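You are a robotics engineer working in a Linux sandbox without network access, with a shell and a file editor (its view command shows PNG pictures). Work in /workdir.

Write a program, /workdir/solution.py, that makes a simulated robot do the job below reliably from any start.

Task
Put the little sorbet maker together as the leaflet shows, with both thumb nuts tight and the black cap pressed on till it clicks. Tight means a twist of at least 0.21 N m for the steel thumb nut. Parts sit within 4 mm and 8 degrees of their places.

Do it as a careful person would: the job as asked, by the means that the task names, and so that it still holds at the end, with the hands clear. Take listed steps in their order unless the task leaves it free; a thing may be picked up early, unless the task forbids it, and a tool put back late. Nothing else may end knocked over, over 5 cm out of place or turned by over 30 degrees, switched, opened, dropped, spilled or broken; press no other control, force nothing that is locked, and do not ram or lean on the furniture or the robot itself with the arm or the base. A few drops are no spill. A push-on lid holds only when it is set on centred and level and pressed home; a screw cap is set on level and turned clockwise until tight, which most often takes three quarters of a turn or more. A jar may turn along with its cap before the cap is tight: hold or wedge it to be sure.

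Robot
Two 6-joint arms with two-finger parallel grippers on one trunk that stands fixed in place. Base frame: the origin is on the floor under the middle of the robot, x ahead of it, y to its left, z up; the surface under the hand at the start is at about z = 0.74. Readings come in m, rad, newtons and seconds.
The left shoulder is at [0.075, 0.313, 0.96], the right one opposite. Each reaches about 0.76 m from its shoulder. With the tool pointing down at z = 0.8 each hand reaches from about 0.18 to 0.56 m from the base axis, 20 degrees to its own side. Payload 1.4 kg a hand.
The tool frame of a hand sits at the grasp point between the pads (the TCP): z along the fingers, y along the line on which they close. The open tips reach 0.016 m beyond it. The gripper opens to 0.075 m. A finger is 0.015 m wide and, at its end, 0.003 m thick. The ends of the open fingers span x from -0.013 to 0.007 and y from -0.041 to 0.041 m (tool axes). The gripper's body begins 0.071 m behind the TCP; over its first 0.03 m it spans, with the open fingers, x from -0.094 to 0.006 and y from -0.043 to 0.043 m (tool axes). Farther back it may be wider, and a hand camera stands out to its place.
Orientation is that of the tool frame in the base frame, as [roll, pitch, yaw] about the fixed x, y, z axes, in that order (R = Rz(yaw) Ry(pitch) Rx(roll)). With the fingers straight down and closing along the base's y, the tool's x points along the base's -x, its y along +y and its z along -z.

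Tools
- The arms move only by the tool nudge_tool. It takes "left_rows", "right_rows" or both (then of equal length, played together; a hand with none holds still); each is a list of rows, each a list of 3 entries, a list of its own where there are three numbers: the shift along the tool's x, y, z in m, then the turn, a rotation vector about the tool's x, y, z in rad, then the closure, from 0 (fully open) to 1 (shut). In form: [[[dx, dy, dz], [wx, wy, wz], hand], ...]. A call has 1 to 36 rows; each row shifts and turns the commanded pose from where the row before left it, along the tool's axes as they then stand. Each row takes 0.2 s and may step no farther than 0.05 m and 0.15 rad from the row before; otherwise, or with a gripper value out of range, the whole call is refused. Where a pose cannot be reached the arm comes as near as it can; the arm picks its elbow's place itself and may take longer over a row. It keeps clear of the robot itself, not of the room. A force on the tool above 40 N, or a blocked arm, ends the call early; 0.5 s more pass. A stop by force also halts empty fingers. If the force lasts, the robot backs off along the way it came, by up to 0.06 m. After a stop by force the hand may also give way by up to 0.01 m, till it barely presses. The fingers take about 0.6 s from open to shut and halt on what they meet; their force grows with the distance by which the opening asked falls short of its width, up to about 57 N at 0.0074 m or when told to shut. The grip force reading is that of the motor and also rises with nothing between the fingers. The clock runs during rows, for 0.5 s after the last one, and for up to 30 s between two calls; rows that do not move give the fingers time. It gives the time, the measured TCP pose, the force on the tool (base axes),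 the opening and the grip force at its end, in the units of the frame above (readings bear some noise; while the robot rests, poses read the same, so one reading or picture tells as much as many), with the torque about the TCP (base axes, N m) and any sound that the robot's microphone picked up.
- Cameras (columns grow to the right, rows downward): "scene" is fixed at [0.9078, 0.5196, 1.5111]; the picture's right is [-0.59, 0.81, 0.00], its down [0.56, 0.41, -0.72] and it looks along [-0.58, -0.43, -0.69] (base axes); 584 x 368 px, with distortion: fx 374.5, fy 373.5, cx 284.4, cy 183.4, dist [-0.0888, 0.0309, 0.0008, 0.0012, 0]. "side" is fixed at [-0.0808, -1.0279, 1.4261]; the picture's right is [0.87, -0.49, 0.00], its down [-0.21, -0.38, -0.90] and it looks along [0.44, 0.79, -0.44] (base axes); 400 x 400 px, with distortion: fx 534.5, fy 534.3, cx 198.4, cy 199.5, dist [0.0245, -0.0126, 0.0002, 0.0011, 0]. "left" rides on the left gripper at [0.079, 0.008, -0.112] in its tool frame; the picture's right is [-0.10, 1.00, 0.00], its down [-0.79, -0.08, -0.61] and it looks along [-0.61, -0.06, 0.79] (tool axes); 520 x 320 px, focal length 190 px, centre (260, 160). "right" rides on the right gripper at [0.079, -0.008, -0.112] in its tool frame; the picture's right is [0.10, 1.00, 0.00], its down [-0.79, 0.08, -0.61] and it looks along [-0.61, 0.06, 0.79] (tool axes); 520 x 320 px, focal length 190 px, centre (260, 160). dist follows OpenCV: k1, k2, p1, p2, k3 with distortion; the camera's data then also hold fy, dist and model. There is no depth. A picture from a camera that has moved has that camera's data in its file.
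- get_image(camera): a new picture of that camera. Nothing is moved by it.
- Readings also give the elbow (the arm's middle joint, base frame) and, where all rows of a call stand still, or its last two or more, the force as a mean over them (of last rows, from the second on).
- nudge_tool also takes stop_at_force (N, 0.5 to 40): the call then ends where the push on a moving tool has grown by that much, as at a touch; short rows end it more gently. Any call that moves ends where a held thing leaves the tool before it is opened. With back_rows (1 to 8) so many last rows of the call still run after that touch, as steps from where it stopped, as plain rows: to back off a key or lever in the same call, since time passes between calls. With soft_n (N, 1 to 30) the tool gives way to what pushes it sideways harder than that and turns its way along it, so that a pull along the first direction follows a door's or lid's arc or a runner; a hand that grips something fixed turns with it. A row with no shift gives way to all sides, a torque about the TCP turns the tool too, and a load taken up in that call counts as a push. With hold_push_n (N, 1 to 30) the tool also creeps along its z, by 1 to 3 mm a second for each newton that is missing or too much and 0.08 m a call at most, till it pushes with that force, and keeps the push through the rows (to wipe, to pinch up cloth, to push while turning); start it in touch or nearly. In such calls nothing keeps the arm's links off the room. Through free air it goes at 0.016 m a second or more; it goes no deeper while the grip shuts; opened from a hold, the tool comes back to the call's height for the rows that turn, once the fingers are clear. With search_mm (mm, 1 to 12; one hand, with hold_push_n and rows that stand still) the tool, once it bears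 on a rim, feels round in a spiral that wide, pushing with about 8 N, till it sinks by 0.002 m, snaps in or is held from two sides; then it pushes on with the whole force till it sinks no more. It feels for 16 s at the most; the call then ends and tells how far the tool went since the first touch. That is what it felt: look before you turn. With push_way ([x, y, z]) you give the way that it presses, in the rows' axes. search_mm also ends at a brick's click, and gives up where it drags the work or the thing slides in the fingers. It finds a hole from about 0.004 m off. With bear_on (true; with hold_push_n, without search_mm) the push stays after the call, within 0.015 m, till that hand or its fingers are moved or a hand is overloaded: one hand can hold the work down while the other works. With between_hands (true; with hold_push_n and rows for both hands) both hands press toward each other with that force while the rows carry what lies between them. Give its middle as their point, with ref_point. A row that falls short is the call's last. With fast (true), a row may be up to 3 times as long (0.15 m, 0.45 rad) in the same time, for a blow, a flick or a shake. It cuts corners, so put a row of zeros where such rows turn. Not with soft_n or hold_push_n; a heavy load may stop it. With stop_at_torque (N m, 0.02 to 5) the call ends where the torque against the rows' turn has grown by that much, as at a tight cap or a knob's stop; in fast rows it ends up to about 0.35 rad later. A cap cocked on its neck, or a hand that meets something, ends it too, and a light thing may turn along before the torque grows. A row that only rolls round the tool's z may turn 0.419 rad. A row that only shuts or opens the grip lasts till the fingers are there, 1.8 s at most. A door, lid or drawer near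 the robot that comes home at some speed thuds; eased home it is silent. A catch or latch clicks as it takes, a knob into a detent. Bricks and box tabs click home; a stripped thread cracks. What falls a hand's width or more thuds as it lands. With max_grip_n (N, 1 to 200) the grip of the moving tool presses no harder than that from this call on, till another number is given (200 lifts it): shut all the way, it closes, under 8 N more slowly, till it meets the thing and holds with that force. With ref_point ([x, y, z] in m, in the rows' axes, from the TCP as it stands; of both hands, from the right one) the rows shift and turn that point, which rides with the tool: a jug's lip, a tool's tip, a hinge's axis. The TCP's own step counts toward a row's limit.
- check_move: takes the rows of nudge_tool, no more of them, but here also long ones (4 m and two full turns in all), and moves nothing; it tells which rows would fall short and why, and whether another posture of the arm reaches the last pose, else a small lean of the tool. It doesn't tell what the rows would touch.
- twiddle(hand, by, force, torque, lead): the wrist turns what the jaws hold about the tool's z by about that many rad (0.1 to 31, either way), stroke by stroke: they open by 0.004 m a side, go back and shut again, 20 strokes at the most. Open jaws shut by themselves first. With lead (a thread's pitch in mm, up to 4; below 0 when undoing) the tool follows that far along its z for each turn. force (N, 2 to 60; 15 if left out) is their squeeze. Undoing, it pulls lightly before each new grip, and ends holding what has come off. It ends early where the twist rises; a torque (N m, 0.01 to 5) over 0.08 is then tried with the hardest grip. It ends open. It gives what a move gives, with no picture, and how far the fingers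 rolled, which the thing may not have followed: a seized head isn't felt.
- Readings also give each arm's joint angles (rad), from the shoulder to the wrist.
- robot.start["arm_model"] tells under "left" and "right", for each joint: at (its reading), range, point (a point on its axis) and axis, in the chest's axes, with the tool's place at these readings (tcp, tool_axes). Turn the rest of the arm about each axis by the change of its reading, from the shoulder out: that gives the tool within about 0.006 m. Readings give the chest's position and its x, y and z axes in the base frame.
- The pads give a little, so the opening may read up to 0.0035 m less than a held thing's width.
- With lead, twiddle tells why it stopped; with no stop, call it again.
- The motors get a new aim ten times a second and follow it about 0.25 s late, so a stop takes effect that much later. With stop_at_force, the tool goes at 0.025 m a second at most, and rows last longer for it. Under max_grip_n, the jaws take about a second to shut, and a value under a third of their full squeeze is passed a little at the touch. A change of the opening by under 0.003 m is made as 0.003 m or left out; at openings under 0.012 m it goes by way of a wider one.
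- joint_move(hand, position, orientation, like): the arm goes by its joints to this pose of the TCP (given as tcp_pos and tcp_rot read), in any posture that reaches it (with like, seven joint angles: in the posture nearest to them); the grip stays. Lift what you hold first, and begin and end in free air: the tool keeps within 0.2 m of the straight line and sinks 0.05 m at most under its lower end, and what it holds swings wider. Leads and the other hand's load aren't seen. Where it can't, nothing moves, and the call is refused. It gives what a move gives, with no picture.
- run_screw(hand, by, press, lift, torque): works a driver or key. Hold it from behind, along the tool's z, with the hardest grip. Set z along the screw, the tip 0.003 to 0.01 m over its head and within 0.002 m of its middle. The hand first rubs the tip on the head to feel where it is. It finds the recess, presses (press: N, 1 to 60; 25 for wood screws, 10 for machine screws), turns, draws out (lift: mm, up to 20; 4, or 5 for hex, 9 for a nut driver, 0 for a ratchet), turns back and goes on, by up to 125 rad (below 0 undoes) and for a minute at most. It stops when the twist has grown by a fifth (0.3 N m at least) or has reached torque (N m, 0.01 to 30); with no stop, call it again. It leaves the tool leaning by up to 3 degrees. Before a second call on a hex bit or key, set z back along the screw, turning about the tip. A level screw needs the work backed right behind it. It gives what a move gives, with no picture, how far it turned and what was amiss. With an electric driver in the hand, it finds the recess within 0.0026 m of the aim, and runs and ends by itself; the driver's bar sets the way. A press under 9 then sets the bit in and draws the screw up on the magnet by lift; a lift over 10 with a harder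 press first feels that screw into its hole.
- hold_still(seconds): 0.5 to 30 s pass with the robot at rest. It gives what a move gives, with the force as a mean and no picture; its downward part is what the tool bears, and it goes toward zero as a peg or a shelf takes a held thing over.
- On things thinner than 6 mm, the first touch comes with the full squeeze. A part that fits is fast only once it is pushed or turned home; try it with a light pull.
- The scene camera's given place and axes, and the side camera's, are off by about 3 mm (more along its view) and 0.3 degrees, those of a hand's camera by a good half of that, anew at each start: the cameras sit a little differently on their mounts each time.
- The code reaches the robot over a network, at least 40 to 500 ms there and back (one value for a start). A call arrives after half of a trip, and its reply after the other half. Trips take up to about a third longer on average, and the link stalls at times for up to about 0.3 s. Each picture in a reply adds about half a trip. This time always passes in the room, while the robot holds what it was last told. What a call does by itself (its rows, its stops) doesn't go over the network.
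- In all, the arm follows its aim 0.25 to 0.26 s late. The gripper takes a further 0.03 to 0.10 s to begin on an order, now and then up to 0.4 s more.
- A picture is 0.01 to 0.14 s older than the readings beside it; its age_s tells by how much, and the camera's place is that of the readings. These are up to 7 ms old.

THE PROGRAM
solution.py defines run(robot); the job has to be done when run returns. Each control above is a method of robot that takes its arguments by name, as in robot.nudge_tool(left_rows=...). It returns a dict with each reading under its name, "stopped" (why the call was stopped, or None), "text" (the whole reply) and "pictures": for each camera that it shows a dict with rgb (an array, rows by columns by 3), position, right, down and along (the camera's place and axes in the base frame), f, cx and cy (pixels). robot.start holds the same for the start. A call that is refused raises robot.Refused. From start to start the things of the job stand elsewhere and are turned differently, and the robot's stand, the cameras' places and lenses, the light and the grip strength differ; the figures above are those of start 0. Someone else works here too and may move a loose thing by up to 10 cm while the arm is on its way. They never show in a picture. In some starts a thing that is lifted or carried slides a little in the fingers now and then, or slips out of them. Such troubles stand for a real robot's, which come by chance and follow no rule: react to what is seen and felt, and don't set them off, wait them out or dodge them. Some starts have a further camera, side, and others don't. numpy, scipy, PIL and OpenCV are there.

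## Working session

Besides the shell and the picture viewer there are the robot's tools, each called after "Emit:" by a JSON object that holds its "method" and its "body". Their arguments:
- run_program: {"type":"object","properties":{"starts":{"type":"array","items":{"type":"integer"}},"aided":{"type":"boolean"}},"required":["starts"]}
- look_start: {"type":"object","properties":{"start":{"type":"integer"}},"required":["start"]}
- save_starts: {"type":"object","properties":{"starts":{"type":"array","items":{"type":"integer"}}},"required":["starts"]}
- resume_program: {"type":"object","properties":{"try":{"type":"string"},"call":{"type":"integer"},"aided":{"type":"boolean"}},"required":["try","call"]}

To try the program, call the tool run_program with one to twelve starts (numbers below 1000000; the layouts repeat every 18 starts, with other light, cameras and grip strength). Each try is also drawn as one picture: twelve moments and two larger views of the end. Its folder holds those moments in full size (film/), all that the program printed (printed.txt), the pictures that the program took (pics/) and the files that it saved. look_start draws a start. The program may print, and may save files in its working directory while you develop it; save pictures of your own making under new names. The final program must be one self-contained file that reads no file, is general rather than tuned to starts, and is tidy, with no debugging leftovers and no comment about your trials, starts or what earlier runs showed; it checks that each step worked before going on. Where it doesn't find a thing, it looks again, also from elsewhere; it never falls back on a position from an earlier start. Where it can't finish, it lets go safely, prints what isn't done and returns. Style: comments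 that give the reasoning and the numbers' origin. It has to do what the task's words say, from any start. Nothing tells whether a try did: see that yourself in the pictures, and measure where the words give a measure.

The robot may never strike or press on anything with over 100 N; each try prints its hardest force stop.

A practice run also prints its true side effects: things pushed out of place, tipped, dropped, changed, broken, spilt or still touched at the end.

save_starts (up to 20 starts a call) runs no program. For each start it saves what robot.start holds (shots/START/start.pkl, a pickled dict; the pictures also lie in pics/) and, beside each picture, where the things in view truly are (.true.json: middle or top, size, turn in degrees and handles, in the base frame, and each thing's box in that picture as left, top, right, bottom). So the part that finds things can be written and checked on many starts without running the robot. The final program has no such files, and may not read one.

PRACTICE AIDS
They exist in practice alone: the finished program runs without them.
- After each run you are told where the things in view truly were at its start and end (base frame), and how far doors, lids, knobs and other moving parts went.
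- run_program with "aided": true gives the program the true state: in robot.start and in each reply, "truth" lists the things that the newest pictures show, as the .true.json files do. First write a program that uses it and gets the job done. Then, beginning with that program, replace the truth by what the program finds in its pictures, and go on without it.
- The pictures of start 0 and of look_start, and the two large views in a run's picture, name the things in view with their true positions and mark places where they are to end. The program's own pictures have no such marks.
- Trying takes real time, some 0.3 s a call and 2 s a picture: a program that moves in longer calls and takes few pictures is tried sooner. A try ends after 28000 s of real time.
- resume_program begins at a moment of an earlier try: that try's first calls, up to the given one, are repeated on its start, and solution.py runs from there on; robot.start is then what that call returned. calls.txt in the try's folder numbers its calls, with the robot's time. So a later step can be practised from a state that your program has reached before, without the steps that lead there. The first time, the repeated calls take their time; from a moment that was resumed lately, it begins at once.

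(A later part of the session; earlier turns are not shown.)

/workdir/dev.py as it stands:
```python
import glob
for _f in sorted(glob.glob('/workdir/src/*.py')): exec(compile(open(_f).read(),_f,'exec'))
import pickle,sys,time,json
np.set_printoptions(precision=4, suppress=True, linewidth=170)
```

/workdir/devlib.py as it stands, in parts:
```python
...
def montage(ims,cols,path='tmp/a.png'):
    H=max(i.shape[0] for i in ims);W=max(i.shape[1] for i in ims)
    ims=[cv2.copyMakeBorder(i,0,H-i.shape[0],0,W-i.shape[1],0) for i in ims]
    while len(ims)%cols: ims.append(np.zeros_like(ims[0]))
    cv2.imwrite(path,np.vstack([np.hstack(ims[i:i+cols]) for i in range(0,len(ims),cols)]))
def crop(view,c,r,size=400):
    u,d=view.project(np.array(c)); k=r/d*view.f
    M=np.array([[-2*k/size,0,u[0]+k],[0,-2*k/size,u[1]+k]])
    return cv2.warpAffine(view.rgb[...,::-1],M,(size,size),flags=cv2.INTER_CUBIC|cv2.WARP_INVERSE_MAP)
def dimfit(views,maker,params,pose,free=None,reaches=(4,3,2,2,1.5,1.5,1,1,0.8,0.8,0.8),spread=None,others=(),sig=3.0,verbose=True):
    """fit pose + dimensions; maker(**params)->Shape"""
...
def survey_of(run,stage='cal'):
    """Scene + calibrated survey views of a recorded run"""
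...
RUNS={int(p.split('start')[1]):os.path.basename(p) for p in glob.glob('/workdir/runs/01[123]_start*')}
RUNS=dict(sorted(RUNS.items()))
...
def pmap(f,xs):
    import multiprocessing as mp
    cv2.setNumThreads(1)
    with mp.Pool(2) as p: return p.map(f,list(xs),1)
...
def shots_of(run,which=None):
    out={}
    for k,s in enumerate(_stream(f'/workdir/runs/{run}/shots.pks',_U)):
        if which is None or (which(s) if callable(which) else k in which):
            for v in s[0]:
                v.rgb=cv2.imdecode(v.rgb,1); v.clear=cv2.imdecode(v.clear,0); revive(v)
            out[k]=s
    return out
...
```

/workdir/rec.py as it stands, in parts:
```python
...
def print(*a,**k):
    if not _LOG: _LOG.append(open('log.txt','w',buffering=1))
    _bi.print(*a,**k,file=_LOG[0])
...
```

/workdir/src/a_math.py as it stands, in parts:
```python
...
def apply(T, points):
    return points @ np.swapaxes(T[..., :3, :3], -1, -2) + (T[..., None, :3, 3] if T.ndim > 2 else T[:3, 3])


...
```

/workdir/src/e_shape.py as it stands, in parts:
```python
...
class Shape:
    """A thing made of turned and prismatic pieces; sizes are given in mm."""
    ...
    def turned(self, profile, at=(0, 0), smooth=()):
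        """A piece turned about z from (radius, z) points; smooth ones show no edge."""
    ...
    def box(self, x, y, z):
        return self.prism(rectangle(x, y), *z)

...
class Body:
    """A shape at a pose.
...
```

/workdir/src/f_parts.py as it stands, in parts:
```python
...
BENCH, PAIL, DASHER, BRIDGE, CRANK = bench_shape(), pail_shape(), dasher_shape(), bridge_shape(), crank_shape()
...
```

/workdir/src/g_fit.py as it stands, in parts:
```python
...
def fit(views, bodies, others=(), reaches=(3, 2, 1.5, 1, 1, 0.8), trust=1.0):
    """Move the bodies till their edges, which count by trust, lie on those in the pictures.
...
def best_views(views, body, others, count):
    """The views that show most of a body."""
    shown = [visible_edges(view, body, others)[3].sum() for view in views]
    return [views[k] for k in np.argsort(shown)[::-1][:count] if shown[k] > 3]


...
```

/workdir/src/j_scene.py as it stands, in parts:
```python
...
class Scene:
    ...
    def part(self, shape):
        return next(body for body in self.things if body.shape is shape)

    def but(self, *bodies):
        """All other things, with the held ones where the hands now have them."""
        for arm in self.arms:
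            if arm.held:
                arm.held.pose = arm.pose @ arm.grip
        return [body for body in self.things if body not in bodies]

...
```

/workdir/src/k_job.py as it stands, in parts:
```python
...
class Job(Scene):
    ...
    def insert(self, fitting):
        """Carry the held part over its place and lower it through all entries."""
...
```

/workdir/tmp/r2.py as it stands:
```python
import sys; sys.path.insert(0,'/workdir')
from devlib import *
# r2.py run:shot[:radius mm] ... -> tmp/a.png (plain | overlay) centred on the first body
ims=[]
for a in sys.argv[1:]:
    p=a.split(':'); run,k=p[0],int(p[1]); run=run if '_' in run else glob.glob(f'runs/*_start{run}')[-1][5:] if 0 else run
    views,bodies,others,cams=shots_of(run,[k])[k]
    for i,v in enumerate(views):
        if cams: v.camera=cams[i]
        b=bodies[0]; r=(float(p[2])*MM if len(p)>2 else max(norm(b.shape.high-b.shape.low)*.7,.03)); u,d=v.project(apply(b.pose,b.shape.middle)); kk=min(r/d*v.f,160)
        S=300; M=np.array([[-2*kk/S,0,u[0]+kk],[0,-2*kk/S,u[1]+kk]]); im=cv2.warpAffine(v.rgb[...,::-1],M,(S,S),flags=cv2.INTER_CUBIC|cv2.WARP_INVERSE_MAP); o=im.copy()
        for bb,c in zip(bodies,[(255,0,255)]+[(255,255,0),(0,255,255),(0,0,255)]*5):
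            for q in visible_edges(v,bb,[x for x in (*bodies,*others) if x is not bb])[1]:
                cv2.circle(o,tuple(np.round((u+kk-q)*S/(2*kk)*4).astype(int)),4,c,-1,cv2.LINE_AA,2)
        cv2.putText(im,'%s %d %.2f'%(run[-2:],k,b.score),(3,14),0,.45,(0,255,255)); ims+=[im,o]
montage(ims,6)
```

```bash
cd /workdir && cut -c1-170 runs/019_start30/log.txt | sed -n 20,131p
```

```text
nut [0.4306 0.2424 0.7486] 26 0 0.66
== checkpoint survey call 54 t 105.8 real 225
can right 1.0 direct True width 2.0 pitch 30 t 105.8
  sighted can [-0.7, 0.9, -1.6, -1.6, 3.5, -0.0] 0.66 210
[0]  sighted pail [-0.5, -1.3, 0.1, -5.4, 1.2, -6.3] 0.61 304
[1]  sighted dasher [-1.6, 1.9, -1.0, -0.0, 2.4, -6.7] 0.6 202
[2]  sighted can [-0.1, 0.4, -0.3, -0.9, 5.6, -0.4] 0.65 443
[3]   arrive [-0.1, -0.6, 0.9, -0.2, 0.4, 4.4] [-1.7, -1.6, -1.3, 2.8, 2.9, -5.4] [0.2, 0.7, -1.7, 0.2, 0.5, -0.7]
  at pick [0.7, 0.3, -0.9] [-0.7, -0.3, 0.9, -1.2, -1.8, 1.9]
  closed [-0.7, 0.2, 0.9, 1.4, -1.7, 5.4] 0.0038 51.2
  lifted [2.6, 1.5, -1.5, 2.8, -1.5, 1.4] 0.0038 [-0.2, -1.2, -4.6]
      T 64 can [0.541, -0.177, 0.84] -102.0 1 [0.771, 0.908]
  grip [-1.9, 0.8, 0.7, 4.8, 1.5, -0.0] 0.62 213 0.0038
  slid? [-2.5, 0.7, 0.9, 5.7, 2.3, -0.0] 0.63 210
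[4]      T 66 can [0.429, -0.019, 1.025] -82.0 1 [0.957, 1.094]
  sighted pail [1.4, 1.4, 0.2, -0.3, -1.7, 4.0] 0.66 150
[5]  grip [-0.6, -0.1, 0.1, -0.8, 1.0, -0.0] 0.67 212 0.0038
[6]  observer options 50 [-0.23  0.57 -0.29  1.39 -0.21 -1.15] [-113.7, 86.6, 296.5] 0.9
      T 70 can [0.482, 0.02, 0.977] -82.0 2 [0.908, 1.047]
  grip [-0.1, 0.1, -0.1, 0.0, 1.3, 0.0] 0.66 212 0.0038
[7]  sighted pail [0.3, 0.1, 0.4, 0.7, 0.3, 0.2] 0.64 152
[8]  measured can [-0.1, -0.8, 0.5, -1.4, -2.6, -0.1] 0.7 320 [-4.5, -6.5, 171.3, -31.1, -16.6, -2621.5]
  measured pail [0.1, 0.2, -0.5, 0.2, -0.7, -0.4] 0.7 611 ([479.4, 17.8, 739.2], 0.7, [-0.8, 1.2, -0.4, -2.7, -5.0, 2.5])
[9]   arrive [0.9, 0.8, 1.9, 6.3, -9.0, 3.7] [-0.2, -6.3, 6.3, -11.5, 1.9, -3.2] [-0.0, 2.2, -2.5, 2.8, 0.5, -0.7]
      T 74 can [0.48, 0.016, 0.843] -82.0 1 [0.774, 0.912]
  grip [-1.8, -1.2, 0.3, 3.8, 5.4, 0.1] 0.76 171 0.0038
[10]  sighted pail [-1.1, -0.7, 0.6, 0.3, 4.4, 15.0] 0.55 390
[11]  measured can [0.9, 0.5, 0.0, 0.3, -6.3, -0.1] 0.76 410 [-1.7, -1.6, 36.2, -19.0, -13.9, -2626.2]
  measured pail [-0.4, -0.1, 0.1, -0.7, 3.2, -3.1] 0.64 941 ([478.3, 16.9, 739.8], 3.2, [-0.9, 0.3, 0.2, -3.3, -1.2, 6.7])
[12]    trim [[0.1, -0.0]] [6.2]
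  dip pail 30.0 [[-0.7, -0.3, -3.7]] [-4.0, -2.8, -2.0]
  dip pail 30.0 [[-1.5, -1.2, -6.8]] [-3.0, -2.1, -1.8]
  seat [1.3, 0.8, 0.8, 2.5, -2.3, -1.4] [2.5, 1.7, 3.1]
      T 81 can [0.48, 0.017, 0.821] -81.0 0 [0.754, 0.889]
  sighted pail [-0.3, -1.2, -0.4, -2.7, 2.8, -4.0] 0.64 403
[13]  measured can [-0.0, -0.3, 0.4, -1.5, -1.6, -0.0] 0.8 456 [-0.9, -1.6, 15.5, -6.0, -2.6, -2612.7]
  measured pail [-0.2, -0.1, 0.0, -2.0, 3.6, -2.7] 0.67 980 ([478.4, 16.0, 739.4], 4.1, [-1.3, -1.0, 0.0, -0.1, -3.1, 2.9])
[14]  released at [-0.9, -1.6, 1.5, -3.0, 3.8, 5.3]
== checkpoint 0can call 82 t 174.5 real 311
dasher right 0.1 direct True width 12.0 pitch 48 t 187.2
  sighted dasher [-0.2, -0.1, -0.1, 1.8, -0.4, -3.6] 0.59 243
[15]  sighted dasher [0.9, 0.2, -0.4, 0.3, 0.4, 3.2] 0.64 372
[16]   arrive [-0.4, -0.3, -0.2, -0.7, 3.2, 4.0] [-1.2, -0.3, 0.1, 1.5, 3.1, -4.6] [0.0, 2.5, -3.7, 3.1, -0.2, 0.2]
  at pick [0.9, -0.2, 0.8] [-0.9, 0.2, -0.8, -2.0, 3.5, 2.5]
  closed [-1.0, -0.1, -1.7, -3.8, 4.4, 0.3] 0.0113 51.1
  lifted [0.8, 1.0, -2.3, -4.8, 2.7, -4.9] 0.0113 [-0.3, -0.4, -4.1]
      T 96 dasher [0.539, -0.319, 0.872] 91.0 0 [0.774, 0.97]
  grip [-0.2, -0.3, 0.7, -2.5, 0.7, 14.5] 0.63 399 0.0113
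[17]      T 98 dasher [0.367, -0.063, 1.055] 166.0 18 [0.946, 1.165]
  sighted pail [-1.5, 1.0, 0.1, -0.2, -0.4, -3.2] 0.63 249
[18]  grip [0.5, -1.3, -0.1, 15.5, -34.9, -34.3] 0.58 391 0.011
  slid? [-0.2, 1.4, -3.4, -65.2, -22.9, -179.9] 0.47 371
[19]  observer options 50 [-0.33 -0.02  0.55  0.58 -0.25 -1.59] [-187.2, 60.6, 168.0] 1.0
      T 102 dasher [0.479, 0.019, 1.001] 169.0 1 [0.902, 1.1]
  grip [0.4, 0.7, -2.1, 21.2, -13.2, -2.6] 0.57 376 0.011
  slid? [-0.7, -0.7, -5.1, -19.5, 18.4, -7.5] 0.59 363
[20]  sighted pail [0.9, 0.2, 0.0, 0.1, 0.6, -6.0] 0.63 80
[21]  measured dasher [0.7, 1.2, 0.1, 15.1, -7.9, -1.6] 0.43 895 [0.6, -3.0, 167.0, -40.2, 14.2, 2.0]
  measured pail [-0.2, -0.3, 0.1, -0.0, 0.2, 1.0] 0.73 633 ([477.9, 17.1, 739.6], 0.2, [-1.0, 1.3, -1.5, -1.6, -6.2, -3.3])
  measured can [0.1, -0.4, 0.2, 0.1, 0.5, 1.0] 0.81 125 [-0.9, -1.1, 14.2, 0.4, -0.2, -2612.7]
[22]   arrive [0.3, 1.1, -2.4, 2.4, 5.1, -1.3] [0.1, 4.2, 2.7, -5.0, 2.7, 4.4] [0.1, 1.6, -1.9, 2.5, -0.8, 0.6]
  sink can 135.0 -8.4
  seat [1.8, 2.2, 5.2, 4.4, -11.0, 4.0] [0.5, -0.5, 3.3]
      T 109 can [0.48, 0.017, 0.821] -82.0 0 [0.754, 0.889]
      T 109 dasher [0.481, 0.016, 0.856] 167.0 0 [0.758, 0.954]
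  sighted pail [0.0, -0.3, -0.7, 0.1, 2.3, 4.8] 0.62 353
[23]  measured dasher [-0.5, -2.3, 0.3, -8.8, -2.1, -32.5] 0.39 242 [-1.0, -0.1, 24.3, 2.5, 14.8, -32.2]
  measured pail [-0.0, 0.3, -0.1, 0.4, 1.1, -1.1] 0.73 945 ([478.2, 17.0, 738.8], 1.2, [-1.0, -0.0, -1.9, -0.2, -5.7, -0.7])
  measured can [-0.0, 0.4, 0.5, 0.4, 0.7, -1.1] 0.75 263 [-0.6, -1.3, 14.6, -0.5, 0.1, -2612.7]
[24]  released at [-1.0, -0.1, 6.3, 2.5, 14.8, -32.2]
Trouble: the dasher does not sit right t 233.6
  locate dasher 0.02 [-13.4, 30.1, -6.9, 107.0, 64.9, 76.5] 0.5449802113974617
[25]dasher left 0.2 direct True width 12.0 pitch 48 t 272.8
  sighted dasher [1.9, -11.2, 0.4, 0.8, 8.8, 35.8] 0.55 136
[26]  sighted pail [0.1, 0.3, -0.7, -2.4, 0.9, 3.3] 0.81 305
[27]  sighted dasher [0.3, -2.2, 0.6, -8.6, -4.6, 20.0] 0.56 280
[28]   arrive [-1.4, 0.7, 0.3, 2.1, 2.9, 2.6] [-0.8, -3.7, 2.4, 4.3, 2.4, -2.4] [0.1, -1.0, 0.5, -0.8, 0.0, -0.6]
  at pick [1.0, 0.4, -1.0] [-1.0, -0.4, 1.0, 0.7, 1.7, 3.6]
  closed [-1.1, -0.7, 0.7, 0.7, 1.7, 3.6] 0.0113 51.0
  lifted [0.3, 0.2, 0.4, -5.4, -6.8, 3.5] 0.0113 [-5.7, 2.7, -5.6]
      T 134 dasher [0.48, 0.015, 1.007] 167.0 1 [0.909, 1.106]
  grip [1.8, 0.2, -0.5, 24.0, -4.1, 0.6] 0.34 331 0.0113
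  slid? [6.3, -8.2, 3.4, -50.8, -32.2, -188.7] 0.64 326
[29]      T 136 dasher [0.431, 0.045, 1.05] 172.0 3 [0.949, 1.15]
  sighted pail [0.9, -1.4, 0.3, -0.2, 0.2, 11.2] 0.66 106
[30]  grip [0.6, -0.6, -0.1, -5.1, -4.1, 2.3] 0.67 327 0.0113
[31]  observer options 50 [0.33 0.24 0.52 0.36 0.34 1.66] [-134.1, -79.5, 122.0] 0.8
      T 140 dasher [0.485, 0.009, 1.006] 173.0 3 [0.906, 1.107]
  grip [0.7, -0.9, -0.5, -3.7, -1.2, 5.5] 0.65 327 0.0113
[32]  sighted pail [-0.6, 0.6, 0.6, -0.3, -0.0, -5.4] 0.74 105
[33]  measured dasher [-0.0, -0.0, 0.1, -2.5, -2.6, -5.5] 0.39 784 [-5.7, 3.3, 171.2, 7.9, 18.3, 8.2]
  measured pail [0.1, 0.1, 0.1, -0.4, 0.1, -1.6] 0.58 599 ([478.9, 16.8, 739.1], 0.4, [-0.0, -1.1, -2.0, -1.1, -8.3, 5.0])
  measured can [0.0, 0.2, 0.3, -0.6, 0.4, -1.6] 0.67 144 [-0.6, -1.2, 14.2, 0.4, 0.3, -2612.7]
[34]   arrive [-0.2, 0.5, -2.7, 0.8, 5.6, -2.3] [1.8, 1.3, 6.3, -2.2, -4.4, 1.5] [0.5, 0.3, -1.3, -0.3, -0.7, -1.0]
  sink can 135.0 0.9
  felt [2.6, -0.9, 2.5, -4.5, -8.2, 0.1]
  sink can 135.0 0.7
  observer options 50 [ 0.38  0.57 -0.53  1.33  0.01  0.41] [-136.1, -162.5, 190.0] 0.9
      T 149 dasher [0.483, 0.012, 1.007] 172.0 3 [0.906, 1.107]
  grip [0.9, -1.0, -0.6, -0.3, -1.1, 12.2] 0.67 328 0.0113
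[35]  sighted pail [-1.2, -0.2, 0.4, -0.3, 0.3, -2.0] 0.76 113
[36]  measured dasher [0.6, -0.6, -0.5, -0.2, -0.5, 3.1] 0.44 849 [-4.6, 1.9, 169.8, 9.7, 12.2, 8.0]
  measured pail [0.0, -0.1, -0.0, 0.2, 0.9, 1.9] 0.65 736 ([477.8, 16.6, 739.5], 1.0, [-1.6, -0.7, -0.7, 1.9, -5.7, -0.5])
  measured can [-0.3, -0.0, -0.0, 0.1, 0.6, 1.9] 0.55 122 [-0.2, -1.2, 14.0, -0.5, 0.2, -2612.7]
[37]   arrive [0.4, -0.4, -1.9, 0.7, 5.6, 1.5] [0.2, 5.8, -3.3, 2.3, -0.9, -2.5] [0.3, 0.1, -1.9, -0.1, -0.2, -1.2]
  sink can 135.0 -0.5
  felt [2.0, -0.0, 0.9, -5.9, -6.1, 5.1]
  sink can 135.0 -0.3
Trouble: the dasher does not go in t 350.9
FAILED there is no room to set the dasher down
      T 163 can [0.479, 0.017, 0.821] -81.0 0 [0.754, 0.889]
      T 163 dasher [0.212, 0.525, 1.002] -93.0 16 [0.894, 1.11]
```

```bash
cd /workdir && grep -h -A22 'tighten grip' runs/019_start2[578]/log.txt | grep 'tight' | cut -c1-150 | awk '{print}' | sed -n 17,110p
```

```text
    tight 2.5 0.4 work 0.37 [-0.6, -0.1, -3.8, -2.8, -1.8, 35.1] tq [180.0, 120.0, 400.0] [-2.1, 0.4, -0.5] open 0.0246 30.8
    tight 4.0 1.5 work 0.45 [-0.1, 0.3, -4.6, -3.4, -3.0, 42.2] tq [190.0, 170.0, 400.0] [-3.8, -0.3, 0.1] open 0.0246 31.0
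    tight 5.5 3.2 work 0.32 [-0.5, -4.2, 2.3, -8.4, -3.4, 37.6] tq [210.0, 200.0, 470.0] [-2.8, 0.0, 0.0] open 0.0246 30.7
    tight 7.0 4.2 work 0.43 [-0.4, -3.0, 0.0, -8.2, -2.8, 46.4] tq [260.0, 150.0, 460.0] [-2.9, -0.3, -0.5] open 0.0246 31.3
    tight 8.5 5.4 work 0.46 [-0.7, -3.6, 1.1, -9.9, -2.0, 50.8] tq [280.0, 120.0, 480.0] [-3.5, -0.2, 0.0] open 0.0246 31.0
    tight 10.0 6.6 work 0.55 [1.7, -2.5, -0.3, -9.5, -3.5, 57.7] tq [210.0, 210.0, 550.0] [0.0, -0.8, 0.9] open 0.0246 30.9
    tight 11.5 8.3 work 0.51 [2.0, -2.2, -0.7, -8.8, -2.4, 53.6] tq [180.0, 200.0, 590.0] [-2.1, -1.3, 0.7] open 0.0247 31.4
    tight 13.0 9.5 work 0.49 [-0.6, -4.6, 3.3, -12.6, 0.4, 56.0] tq [150.0, 40.0, 630.0] [2.7, -1.7, 1.2] open 0.0247 30.6
    tight 14.5 10.5 work 0.62 [0.7, -2.7, -0.1, -11.1, -1.2, 65.7] tq [160.0, 30.0, 640.0] [0.1, -1.7, -0.2] open 0.0247 32.0
    tight 16.0 11.8 work 0.67 [0.5, -1.4, -2.1, -9.5, -0.4, 68.1] tq [240.0, 120.0, 720.0] [0.1, -1.1, 0.4] open 0.0247 31.1
    tight 17.5 13.0 work 0.71 [0.7, -2.1, -1.7, -11.6, 0.0, 73.1] tq [140.0, -10.0, 720.0] [-7.2, 1.4, -0.2] open 0.0247 31.4
    tight 19.0 14.7 work 0.59 [-0.1, -5.2, 4.6, -14.0, -0.8, 67.8] tq [50.0, 20.0, 760.0] [-0.4, -0.5, -0.8] open 0.0249 32.7
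    tight 20.5 16.0 work 0.64 [-0.4, -4.5, 3.0, -13.5, -0.2, 71.2] tq [140.0, 120.0, 670.0] [-0.7, -0.5, 0.6] open 0.0251 34.0
  tighten grip 20 axis [0.7, -0.1, -0.7]
    tight 1.0 0.2 work -0.05 [-0.2, 6.9, -2.1, 15.4, -7.4, 13.1] tq [-30.0, -70.0, 170.0] [-0.3, -0.1, 0.2] open 0.0248 15.5
    tight 2.5 1.0 work 0.38 [1.1, 3.3, 4.7, 8.5, -15.4, 23.1] tq [-20.0, 10.0, 260.0] [2.8, -4.9, 1.8] open 0.0248 16.2
    tight 4.0 2.2 work 0.51 [1.5, 2.1, 6.5, 6.0, -16.8, 28.3] tq [-100.0, -110.0, 320.0] [-0.1, -2.7, 1.1] open 0.0248 16.3
    tight 5.5 3.9 work 0.30 [0.9, 4.2, 2.5, 11.4, -14.1, 24.9] tq [90.0, 80.0, 300.0] [3.4, -5.1, 2.5] open 0.0249 16.1
    tight 7.0 4.7 work 0.82 [3.6, -0.2, 10.3, 2.1, -24.0, 36.9] tq [-110.0, -40.0, 360.0] [-0.8, -3.0, 0.9] open 0.0249 15.6
    tight 8.5 6.0 work 0.85 [4.8, 0.4, 9.5, 3.0, -27.5, 39.3] tq [30.0, 180.0, 370.0] [2.5, -4.7, 1.9] open 0.0249 17.1
    tight 10.0 7.7 work 0.78 [3.9, -0.3, 9.5, 4.0, -23.5, 35.3] tq [-30.0, -40.0, 430.0] [-0.1, -2.1, 0.5] open 0.025 17.0
    tight 11.5 9.1 work 0.88 [3.9, -1.0, 12.2, 1.1, -23.4, 36.6] tq [80.0, 120.0, 430.0] [2.4, -5.6, 1.7] open 0.0251 18.2
    tight 13.0 10.7 work 0.68 [4.1, 2.0, 7.4, 4.8, -22.1, 35.6] tq [60.0, 110.0, 390.0] [2.9, -4.5, 1.6] open 0.0254 19.0
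    tight 14.5 12.0 work 0.74 [3.9, 1.7, 8.4, 3.7, -21.5, 38.1] tq [100.0, 90.0, 440.0] [1.7, -5.8, 2.6] open 0.0254 19.7
    tight 16.0 13.5 work 0.85 [3.0, -0.1, 12.2, -0.0, -18.2, 39.2] tq [130.0, 90.0, 460.0] [1.8, -4.4, 2.4] open 0.0256 20.7
    tight 17.5 14.7 work 0.57 [3.5, 3.7, 2.7, 11.5, -20.6, 44.7] tq [20.0, 140.0, 430.0] [1.1, -3.8, 1.0] open 0.0257 21.2
    tight 19.0 16.3 work 0.77 [4.4, 1.3, 8.2, 6.3, -22.1, 41.6] tq [60.0, 190.0, 460.0] [2.5, -5.1, 2.7] open 0.0259 22.7
    tight 20.5 17.9 work 0.69 [3.1, 1.2, 7.8, 8.3, -18.2, 40.1] tq [90.0, 200.0, 460.0] [2.6, -4.5, 1.9] open 0.0261 22.9
  tighten grip 200 axis [0.1, 0.1, -1.0]
    tight 1.0 0.5 work 0.02 [-1.9, -4.2, 5.2, -6.9, 0.7, 7.7] tq [410.0, 210.0, 60.0] [1.1, -1.5, 1.0] open 0.0244 54.4
    tight 2.5 1.8 work 0.08 [-0.8, -2.3, 2.7, -5.2, 0.6, 11.4] tq [440.0, 230.0, 100.0] [-0.6, 0.1, -1.8] open 0.0244 53.9
    tight 4.0 3.3 work 0.08 [-1.4, -1.9, 2.1, -4.6, 1.5, 10.4] tq [520.0, 180.0, 70.0] [-1.4, 1.0, -2.0] open 0.0244 54.6
    tight 5.5 4.8 work 0.10 [-1.8, 0.4, -1.2, -1.0, 1.7, 9.4] tq [480.0, 210.0, 50.0] [-1.4, 2.0, -1.1] open 0.0244 53.8
    tight 7.0 6.6 work 0.01 [-0.8, -2.2, 2.3, -3.3, 0.5, 4.2] tq [80.0, -40.0, 60.0] [-1.4, 2.3, -0.8] open 0.0244 54.1
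    tight 8.5 7.9 work -0.00 [-3.2, -3.2, 3.2, -3.8, 0.4, 3.4] tq [-20.0, -170.0, 100.0] [-1.1, -0.6, -1.6] open 0.0244 54.2
    tight 10.0 9.5 work 0.02 [-1.2, -1.7, 1.0, -2.1, 2.6, 3.9] tq [160.0, -60.0, 80.0] [-1.6, 1.6, -1.6] open 0.0244 54.0
    tight 11.5 10.9 work 0.07 [0.0, -0.2, -0.8, -1.2, 0.7, 6.7] tq [390.0, 40.0, 60.0] [-1.9, 1.3, -0.3] open 0.0244 54.2
    tight 13.0 12.2 work 0.04 [-0.3, -3.1, 2.8, -5.0, 2.1, 8.2] tq [40.0, -90.0, 60.0] [-1.3, 1.8, -0.9] open 0.0244 54.0
    tight 14.5 13.7 work 0.06 [0.1, -1.7, 1.0, -3.3, 2.4, 8.1] tq [110.0, -60.0, 40.0] [-1.6, 3.0, -1.1] open 0.0244 54.2
    tight 16.0 15.1 work 0.12 [0.4, 0.1, -2.0, -0.6, 0.9, 10.9] tq [410.0, 190.0, 60.0] [-2.0, 1.7, -1.3] open 0.0244 53.5
    tight 17.5 16.9 work 0.04 [0.7, -1.3, -0.2, -1.3, 0.9, 4.8] tq [20.0, -50.0, 100.0] [-1.9, 2.2, -1.6] open 0.0244 53.8
    tight 19.0 18.1 work 0.11 [0.3, 0.3, -2.3, 0.2, 1.3, 10.0] tq [100.0, 0.0, 70.0] [-1.2, 2.4, -1.9] open 0.0244 54.6
    tight 20.5 19.6 work 0.11 [0.2, 1.2, -3.4, 0.9, 1.6, 8.4] tq [480.0, 190.0, 70.0] [-0.4, 1.3, -2.4] open 0.0244 54.3
  tighten grip 32 axis [0.1, 0.1, -1.0]
    tight 1.0 0.4 work 0.13 [-0.3, 1.0, -5.4, 0.4, 0.1, 9.8] tq [-450.0, -100.0, 130.0] [-2.2, 5.5, 0.8] open 0.0244 32.7
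    tight 2.5 0.9 work 0.24 [0.1, -3.6, 0.3, -6.6, -0.0, 26.3] tq [-530.0, -150.0, 230.0] [-3.9, 8.4, 0.2] open 0.0244 33.0
    tight 4.0 2.4 work 0.21 [-0.8, -6.3, 3.9, -10.2, 1.6, 26.2] tq [-220.0, -130.0, 360.0] [-2.5, 4.2, 0.7] open 0.0244 32.7
    tight 5.5 3.9 work 0.19 [-1.9, -6.8, 4.6, -11.0, 1.3, 24.8] tq [-190.0, -170.0, 380.0] [-4.3, 5.2, -0.6] open 0.0244 33.4
    tight 7.0 4.7 work 0.33 [-0.7, -4.5, 2.1, -10.4, 1.1, 37.5] tq [230.0, 0.0, 360.0] [-2.5, 0.9, 0.4] open 0.0244 33.0
    tight 8.5 6.0 work 0.35 [-0.8, -5.0, 2.2, -11.0, 0.7, 39.1] tq [-150.0, -190.0, 440.0] [-3.6, 4.9, -0.3] open 0.0244 33.2
    tight 10.0 7.5 work 0.34 [-0.9, -5.4, 3.6, -12.6, 0.4, 39.7] tq [-50.0, -140.0, 480.0] [-0.2, -0.1, 0.5] open 0.0244 33.0
    tight 11.5 8.4 work 0.46 [-0.9, -4.0, 1.0, -11.8, 0.1, 49.3] tq [280.0, -60.0, 570.0] [-1.7, 1.2, 1.5] open 0.0244 33.2
    tight 13.0 9.8 work 0.48 [-0.8, -3.2, -0.0, -11.4, -0.2, 50.9] tq [-230.0, -160.0, 550.0] [-3.5, 4.4, 0.4] open 0.0244 33.0
    tight 14.5 10.9 work 0.56 [-0.9, -1.1, -2.4, -10.3, -0.3, 57.3] tq [200.0, -40.0, 580.0] [-1.2, 2.0, 0.1] open 0.0244 32.8
    tight 16.0 12.2 work 0.58 [-1.9, -1.1, -2.2, -10.7, 1.5, 58.9] tq [190.0, -90.0, 660.0] [-3.0, 2.2, 0.3] open 0.0244 33.1
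    tight 17.5 13.4 work 0.64 [-1.3, -0.6, -3.1, -11.0, -0.9, 64.1] tq [250.0, -70.0, 620.0] [-0.8, 1.6, 0.1] open 0.0244 33.7
    tight 19.0 14.7 work 0.63 [-2.0, -2.9, -0.2, -14.7, 0.1, 66.3] tq [80.0, -100.0, 650.0] [-2.9, 2.9, -0.5] open 0.0248 33.0
    tight 20.5 16.0 work 0.68 [-2.5, -1.0, -2.7, -13.0, 0.1, 69.2] tq [230.0, -100.0, 750.0] [-2.6, 3.2, 0.5] open 0.0248 33.2
  tighten grip 20 axis [0.6, -0.1, -0.8]
    tight 1.0 0.2 work 0.04 [1.2, 8.6, 0.2, 7.5, -8.1, 13.7] tq [60.0, 40.0, 90.0] [0.2, -0.1, 0.2] open 0.0248 16.5
    tight 2.5 0.8 work 0.19 [-1.5, 7.1, 0.3, 7.1, -14.2, 25.6] tq [50.0, 10.0, 310.0] [-0.2, -1.5, 0.2] open 0.0248 16.3
    tight 4.0 2.3 work 0.10 [-1.3, 8.3, -1.8, 9.8, -14.7, 25.0] tq [50.0, 90.0, 280.0] [2.2, -5.6, 2.9] open 0.0248 17.0
    tight 5.5 3.3 work 0.45 [0.3, 5.1, 3.8, 3.9, -20.3, 32.9] tq [90.0, 20.0, 350.0] [1.1, -3.2, 2.4] open 0.0248 16.6
    tight 7.0 4.9 work 0.21 [-0.1, 8.1, -1.3, 9.5, -18.1, 30.6] tq [70.0, 80.0, 330.0] [1.4, -5.4, 2.6] open 0.0248 16.2
    tight 8.5 6.2 work 0.36 [-0.3, 6.1, 1.9, 6.8, -18.2, 34.1] tq [20.0, 110.0, 390.0] [2.0, -4.7, 2.2] open 0.0248 17.5
    tight 10.0 7.5 work 0.30 [-1.0, 7.1, -0.5, 9.8, -17.3, 37.8] tq [20.0, 60.0, 380.0] [2.5, -5.0, 3.2] open 0.0252 18.3
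    tight 11.5 9.0 work 0.40 [-1.2, 5.0, 2.3, 7.2, -15.7, 38.2] tq [-110.0, -10.0, 490.0] [-2.1, 1.7, -0.1] open 0.0252 19.7
    tight 13.0 10.3 work 0.28 [-0.3, 8.0, -1.7, 11.4, -18.2, 39.6] tq [30.0, 70.0, 440.0] [2.8, -5.7, 1.9] open 0.0255 19.9
    tight 14.5 11.9 work 0.31 [0.2, 7.1, -0.6, 11.8, -18.9, 38.2] tq [40.0, 110.0, 410.0] [2.1, -5.1, 2.4] open 0.0255 22.1
    tight 16.0 12.9 work 0.62 [0.9, 4.4, 4.8, 5.7, -22.6, 46.1] tq [50.0, 120.0, 490.0] [1.9, -5.6, 1.8] open 0.0259 22.4
    tight 17.5 14.4 work 0.35 [2.2, 7.9, -3.4, 14.6, -25.6, 45.3] tq [-30.0, 60.0, 450.0] [-0.9, -1.5, 0.4] open 0.0259 23.5
    tight 19.0 16.1 work 0.23 [-1.3, 7.4, -2.6, 16.4, -15.2, 41.5] tq [-10.0, 130.0, 420.0] [1.1, -2.7, 0.8] open 0.0263 23.1
  tighten grip 200 axis [0.1, 0.6, -0.8]
    tight 1.0 -0.5 work 0.28 [1.2, 4.7, 0.2, -3.4, -4.0, 30.3] tq [-50.0, -130.0, 340.0] [0.1, -0.1, 0.6] open 0.0252 52.6
    tight 2.5 -0.2 work 1.00 [1.0, -1.7, 10.2, -16.7, -11.7, 52.3] tq [50.0, 80.0, 710.0] [4.2, -0.5, 1.8] open 0.0252 52.9
    tight 4.0 0.4 work 1.13 [3.2, -0.1, 7.5, -15.9, -19.2, 68.9] tq [160.0, 290.0, 900.0] [7.2, -0.7, 2.6] open 0.0252 52.6
    tight 5.5 1.5 work 1.13 [3.9, 1.2, 4.7, -13.7, -22.3, 77.0] tq [0.0, 150.0, 920.0] [3.3, -1.6, 1.2] open 0.0252 53.8
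    tight 7.0 2.8 work 1.00 [2.7, 3.3, 2.1, -10.5, -19.9, 79.0] tq [-20.0, 460.0, 1200.0] [9.8, -1.4, 3.5] open 0.0252 54.7
    tight 8.5 4.6 work 0.82 [0.2, 3.8, 0.8, -7.8, -13.7, 73.5] tq [-70.0, 310.0, 1030.0] [6.5, -0.4, 2.3] open 0.0255 55.5
    tight 10.0 5.7 work 1.01 [1.6, 2.5, 2.2, -9.7, -18.7, 80.0] tq [-90.0, 340.0, 1020.0] [5.9, -1.0, 2.3] open 0.0255 56.0
    tight 11.5 7.1 work 1.01 [1.4, 2.6, 2.4, -10.1, -18.2, 80.8] tq [-30.0, 330.0, 1020.0] [5.8, -1.8, 2.7] open 0.0255 56.3
    tight 13.0 8.7 work 1.05 [1.0, 1.3, 4.3, -11.1, -17.4, 77.7] tq [-140.0, 180.0, 960.0] [5.4, -0.4, 2.5] open 0.0259 56.4
    tight 14.5 10.1 work 1.23 [0.1, -1.3, 8.6, -15.3, -16.5, 78.4] tq [-90.0, 190.0, 970.0] [4.0, -0.6, 1.9] open 0.0259 55.6
    tight 16.0 11.5 work 0.94 [1.9, 3.1, 0.7, -6.2, -21.0, 78.7] tq [-110.0, 180.0, 930.0] [4.5, -2.0, 3.1] open 0.0263 56.3
    tight 17.5 12.8 work 1.31 [2.1, -1.3, 8.4, -14.9, -22.6, 81.3] tq [-110.0, 190.0, 940.0] [5.1, -0.8, 1.8] open 0.0263 56.1
  tighten grip 20 axis [-0.0, -0.7, -0.7]
    tight 1.0 -1.8 work -0.43 [-23.6, -1.5, -2.1, -41.0, -33.7, 7.3] tq [-10.0, -150.0, 60.0] [-3.2, 5.4, 0.1] open 0.0 38.6
    tight 2.5 -0.1 work -0.25 [-20.3, 0.5, -2.4, -41.1, -45.8, 4.2] tq [50.0, -110.0, 60.0] [-7.3, 6.4, -1.5] open 0.0 38.8
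    tight 4.0 1.3 work 1.57 [-19.9, 6.4, -13.0, -29.2, -47.7, 7.1] tq [40.0, -100.0, 60.0] [-5.9, 5.6, -1.3] open 0.0 38.6
```

```bash
cd /workdir && python3 tmp/r2.py 019_start23:22:90 019_start30:22:90 019_start30:34:90 && echo ok
```

```text
ok
```

View /workdir/tmp/a.png

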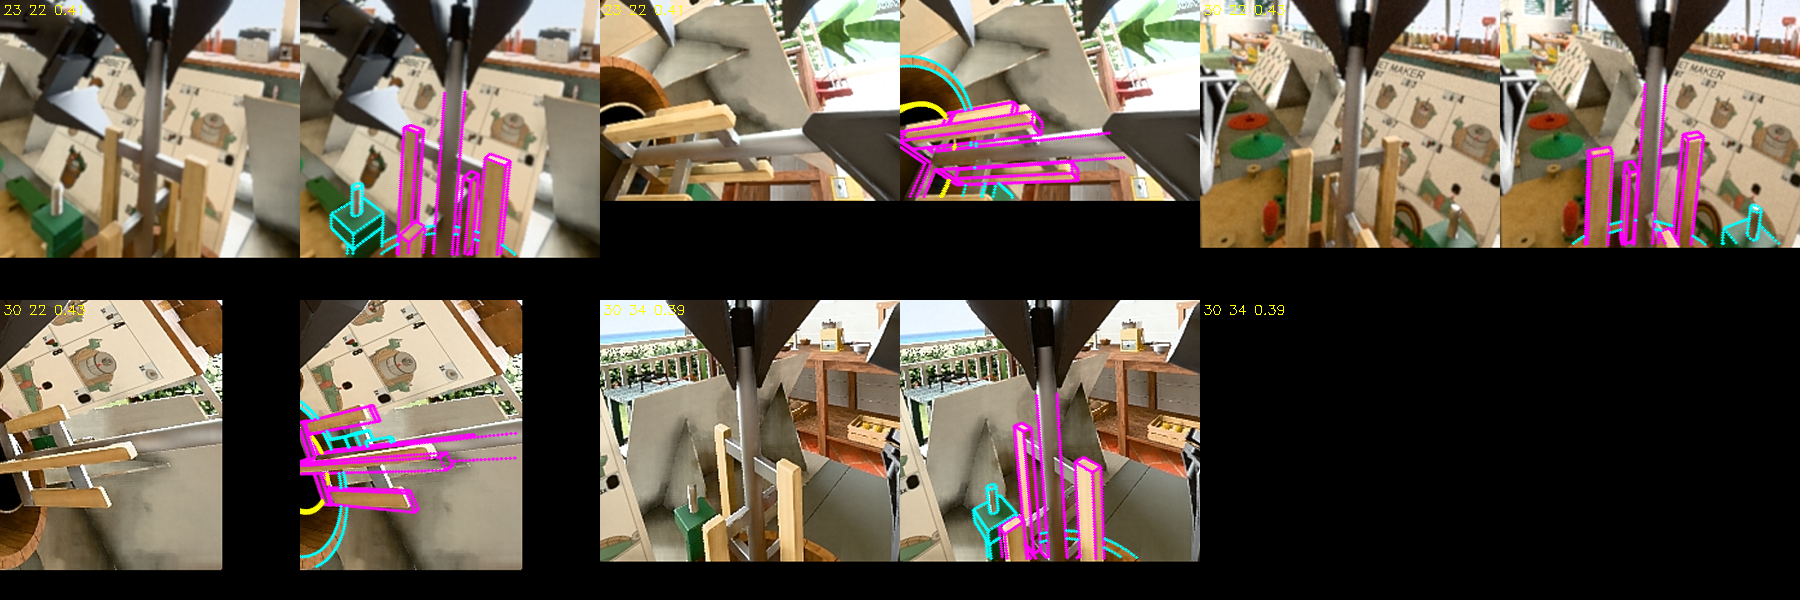

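```bash
cd /workdir && cat > tmp/d1.py <<'E'
import sys; sys.path.insert(0,'/workdir')
from devlib import *
ims=[]
for run,ks in (('019_start23',[15,16]),('019_start30',[15,16]),('019_start27',[15,16,17,18,19,20])):
    for k,(views,bodies,others,cams) in shots_of(run,lambda s:s[1][0].shape is DASHER).items():
        if len(ims)>=8 or (run=='019_start23' and k>16) or (run=='019_start30' and k>16): break
        v=views[-1]; b=bodies[0]
        ims.append(crop(v,apply(b.pose,np.array([0,0,.065])),.075,450))
montage(ims,4)
E
python3 tmp/d1.py
```

```text
(no output)
```

View /workdir/tmp/a.png

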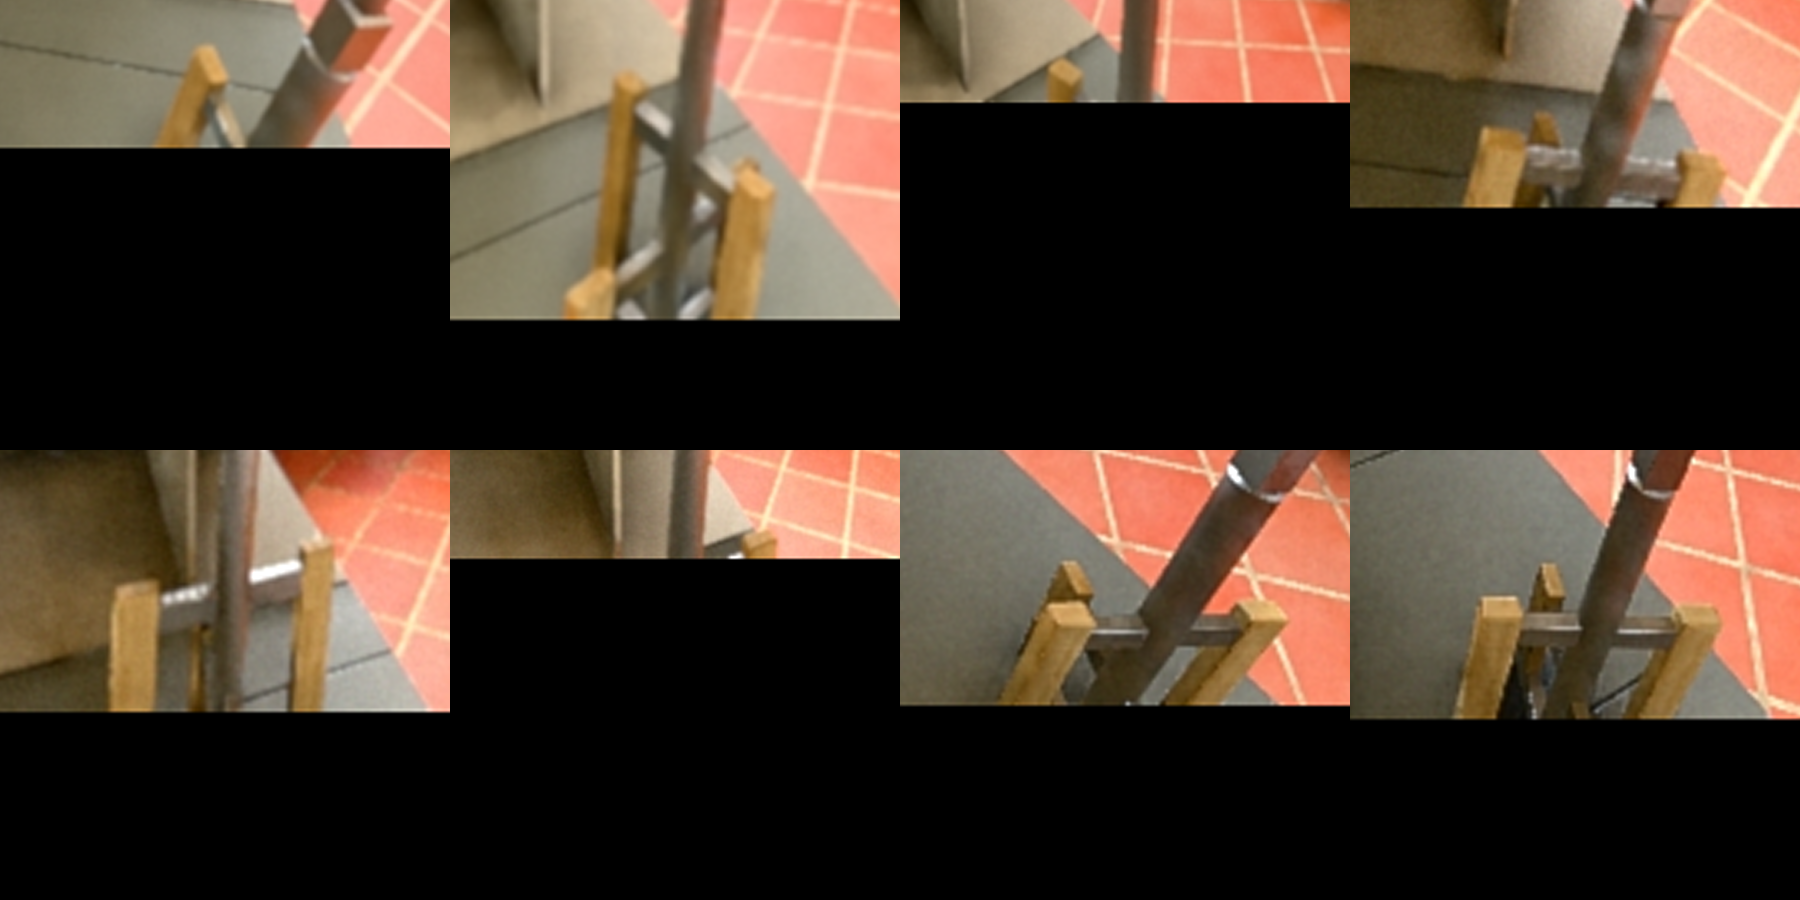

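```bash
cd /workdir && cat > tmp/d2.py <<'E'
import sys; sys.path.insert(0,'/workdir')
from devlib import *
def maker(r=5.9,b0=24.2,b1=35.9,t=6.3,h1=103,h2=67,bw=5,u1=97,l1=89,u2=61,l2=53,fw=6,fh=6,fl=73,bl=8):
    d = Shape("dasher", folds=2).turned([(r, 6), (r, 165), (0, 165)], smooth=[0])
    d.box(9, 9, (165, 185)).turned([(3.4, 185), (3.4, 196), (0, 196)])
    d.box(fl, fw, (0, fh)).box(fw, fl, (0, fh))
    d.box(2*b0,bw,(l1,u1)).box(bw,2*b0,(l2,u2))
    for side in (1, -1):
        blade = sorted((b0 * side, b1 * side))
        d.box(blade, t, (bl, h1)).box(t, blade, (bl, h2))
    return d
P=dict(r=5.9,b0=24.2,b1=35.9,t=6.3,h1=103,h2=67,bw=5,u1=97,l1=90,u2=61,l2=54,fw=6,fh=6,fl=73,bl=8)
def one(s):
    S,V,tr=survey_of(RUNS[s],'lev'); b=S.part(DASHER); o=S.but(b); vs=best_views(V,b,o,10)
    B,p=dimfit(vs,maker,P,b.pose,others=o,reaches=(2,2,1.5,1.5,1,1,0.8,0.8,0.8),verbose=False)
    fit(vs,[b0:=Body(DASHER,b.pose,[.002]*3+[.01]*3)],o); fit(vs,[b1:=Body(B.shape,B.pose,[.002]*3+[.01]*3)],o)
    return [p[k] for k in P]+[b0.score,b1.score]
R=np.array(pmap(one,[0,1,2,5,7,9,10,12,16,17])); print(list(P)); print(R.round(2)); print(np.median(R,0).round(2))
E
python3 tmp/d2.py
```

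```text
['r', 'b0', 'b1', 't', 'h1', 'h2', 'bw', 'u1', 'l1', 'u2', 'l2', 'fw', 'fh', 'fl', 'bl']
[[  5.72  24.28  36.2    6.38 101.94  66.     5.26  96.38  86.73  60.37  51.57   5.49  11.5   72.35  12.35   0.65   0.7 ]
 [  5.81  24.28  36.06   6.46 103.09  67.63   5.45  97.3   88.17  61.13  52.84   0.47   9.89  73.02  13.7    0.63   0.68]
 [  5.78  24.27  36.16   6.34 103.34  67.48   5.94  97.32  97.29  61.42  52.87   1.22   9.83  73.01  14.55   0.64   0.69]
 [  5.59  24.34  35.81   6.17 102.1   66.42   5.27  96.07  87.6   61.35  52.33   2.31   9.77  72.72  12.94   0.63   0.67]
 [  5.82  24.33  36.26   6.82 102.82  66.55   4.96  97.35  97.34  60.64  52.07   2.99  10.19  73.    13.63   0.66   0.71]
 [  5.64  24.42  35.95   6.44 102.41  66.27   5.38  96.38  87.68  60.31  52.02   3.49   6.81  72.85  12.98   0.64   0.68]
 [  5.78  24.43  36.13   6.18 102.88  66.46   5.08  96.32  87.56  60.74  51.69   3.82   9.54  72.75  13.47   0.64   0.71]
 [  5.84  24.29  36.15   6.07 103.87  67.55   5.06  97.65  88.41  61.7   52.61   0.18  10.73  73.45  14.3    0.63   0.68]
 [  5.81  24.44  36.1    6.37 102.07  66.13   5.3   95.87  87.48  60.18  51.09   5.06  10.73  72.47  11.58   0.69   0.74]
 [  5.54  24.32  36.04   6.65 102.72  67.59   6.3   97.2   88.78  61.66  61.59   1.54   9.86  73.07  14.08   0.61   0.65]]
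[  5.78  24.33  36.12   6.38 102.77  66.5    5.29  96.79  87.93  60.94  52.2    2.65   9.87  72.93  13.55   0.64   0.69]
```

```bash
cd /workdir && cat > tmp/d1.py <<'E'
import sys; sys.path.insert(0,'/workdir')
from devlib import *
ims=[]
for run in ('019_start19','019_start23','019_start25','019_start27','019_start28','019_start30'):
    for k,(views,bodies,others,cams) in list(shots_of(run,lambda s:s[1][0].shape is DASHER and s[3] is not None).items())[:1]:
        v=views[-1]; b=bodies[0]; v.camera=cams[1]
        ims.append(crop(v,apply(b.pose,np.array([0,0,.02])),.06,500))
montage(ims,3)
E
python3 tmp/d1.py
```

```text
(no output)
```

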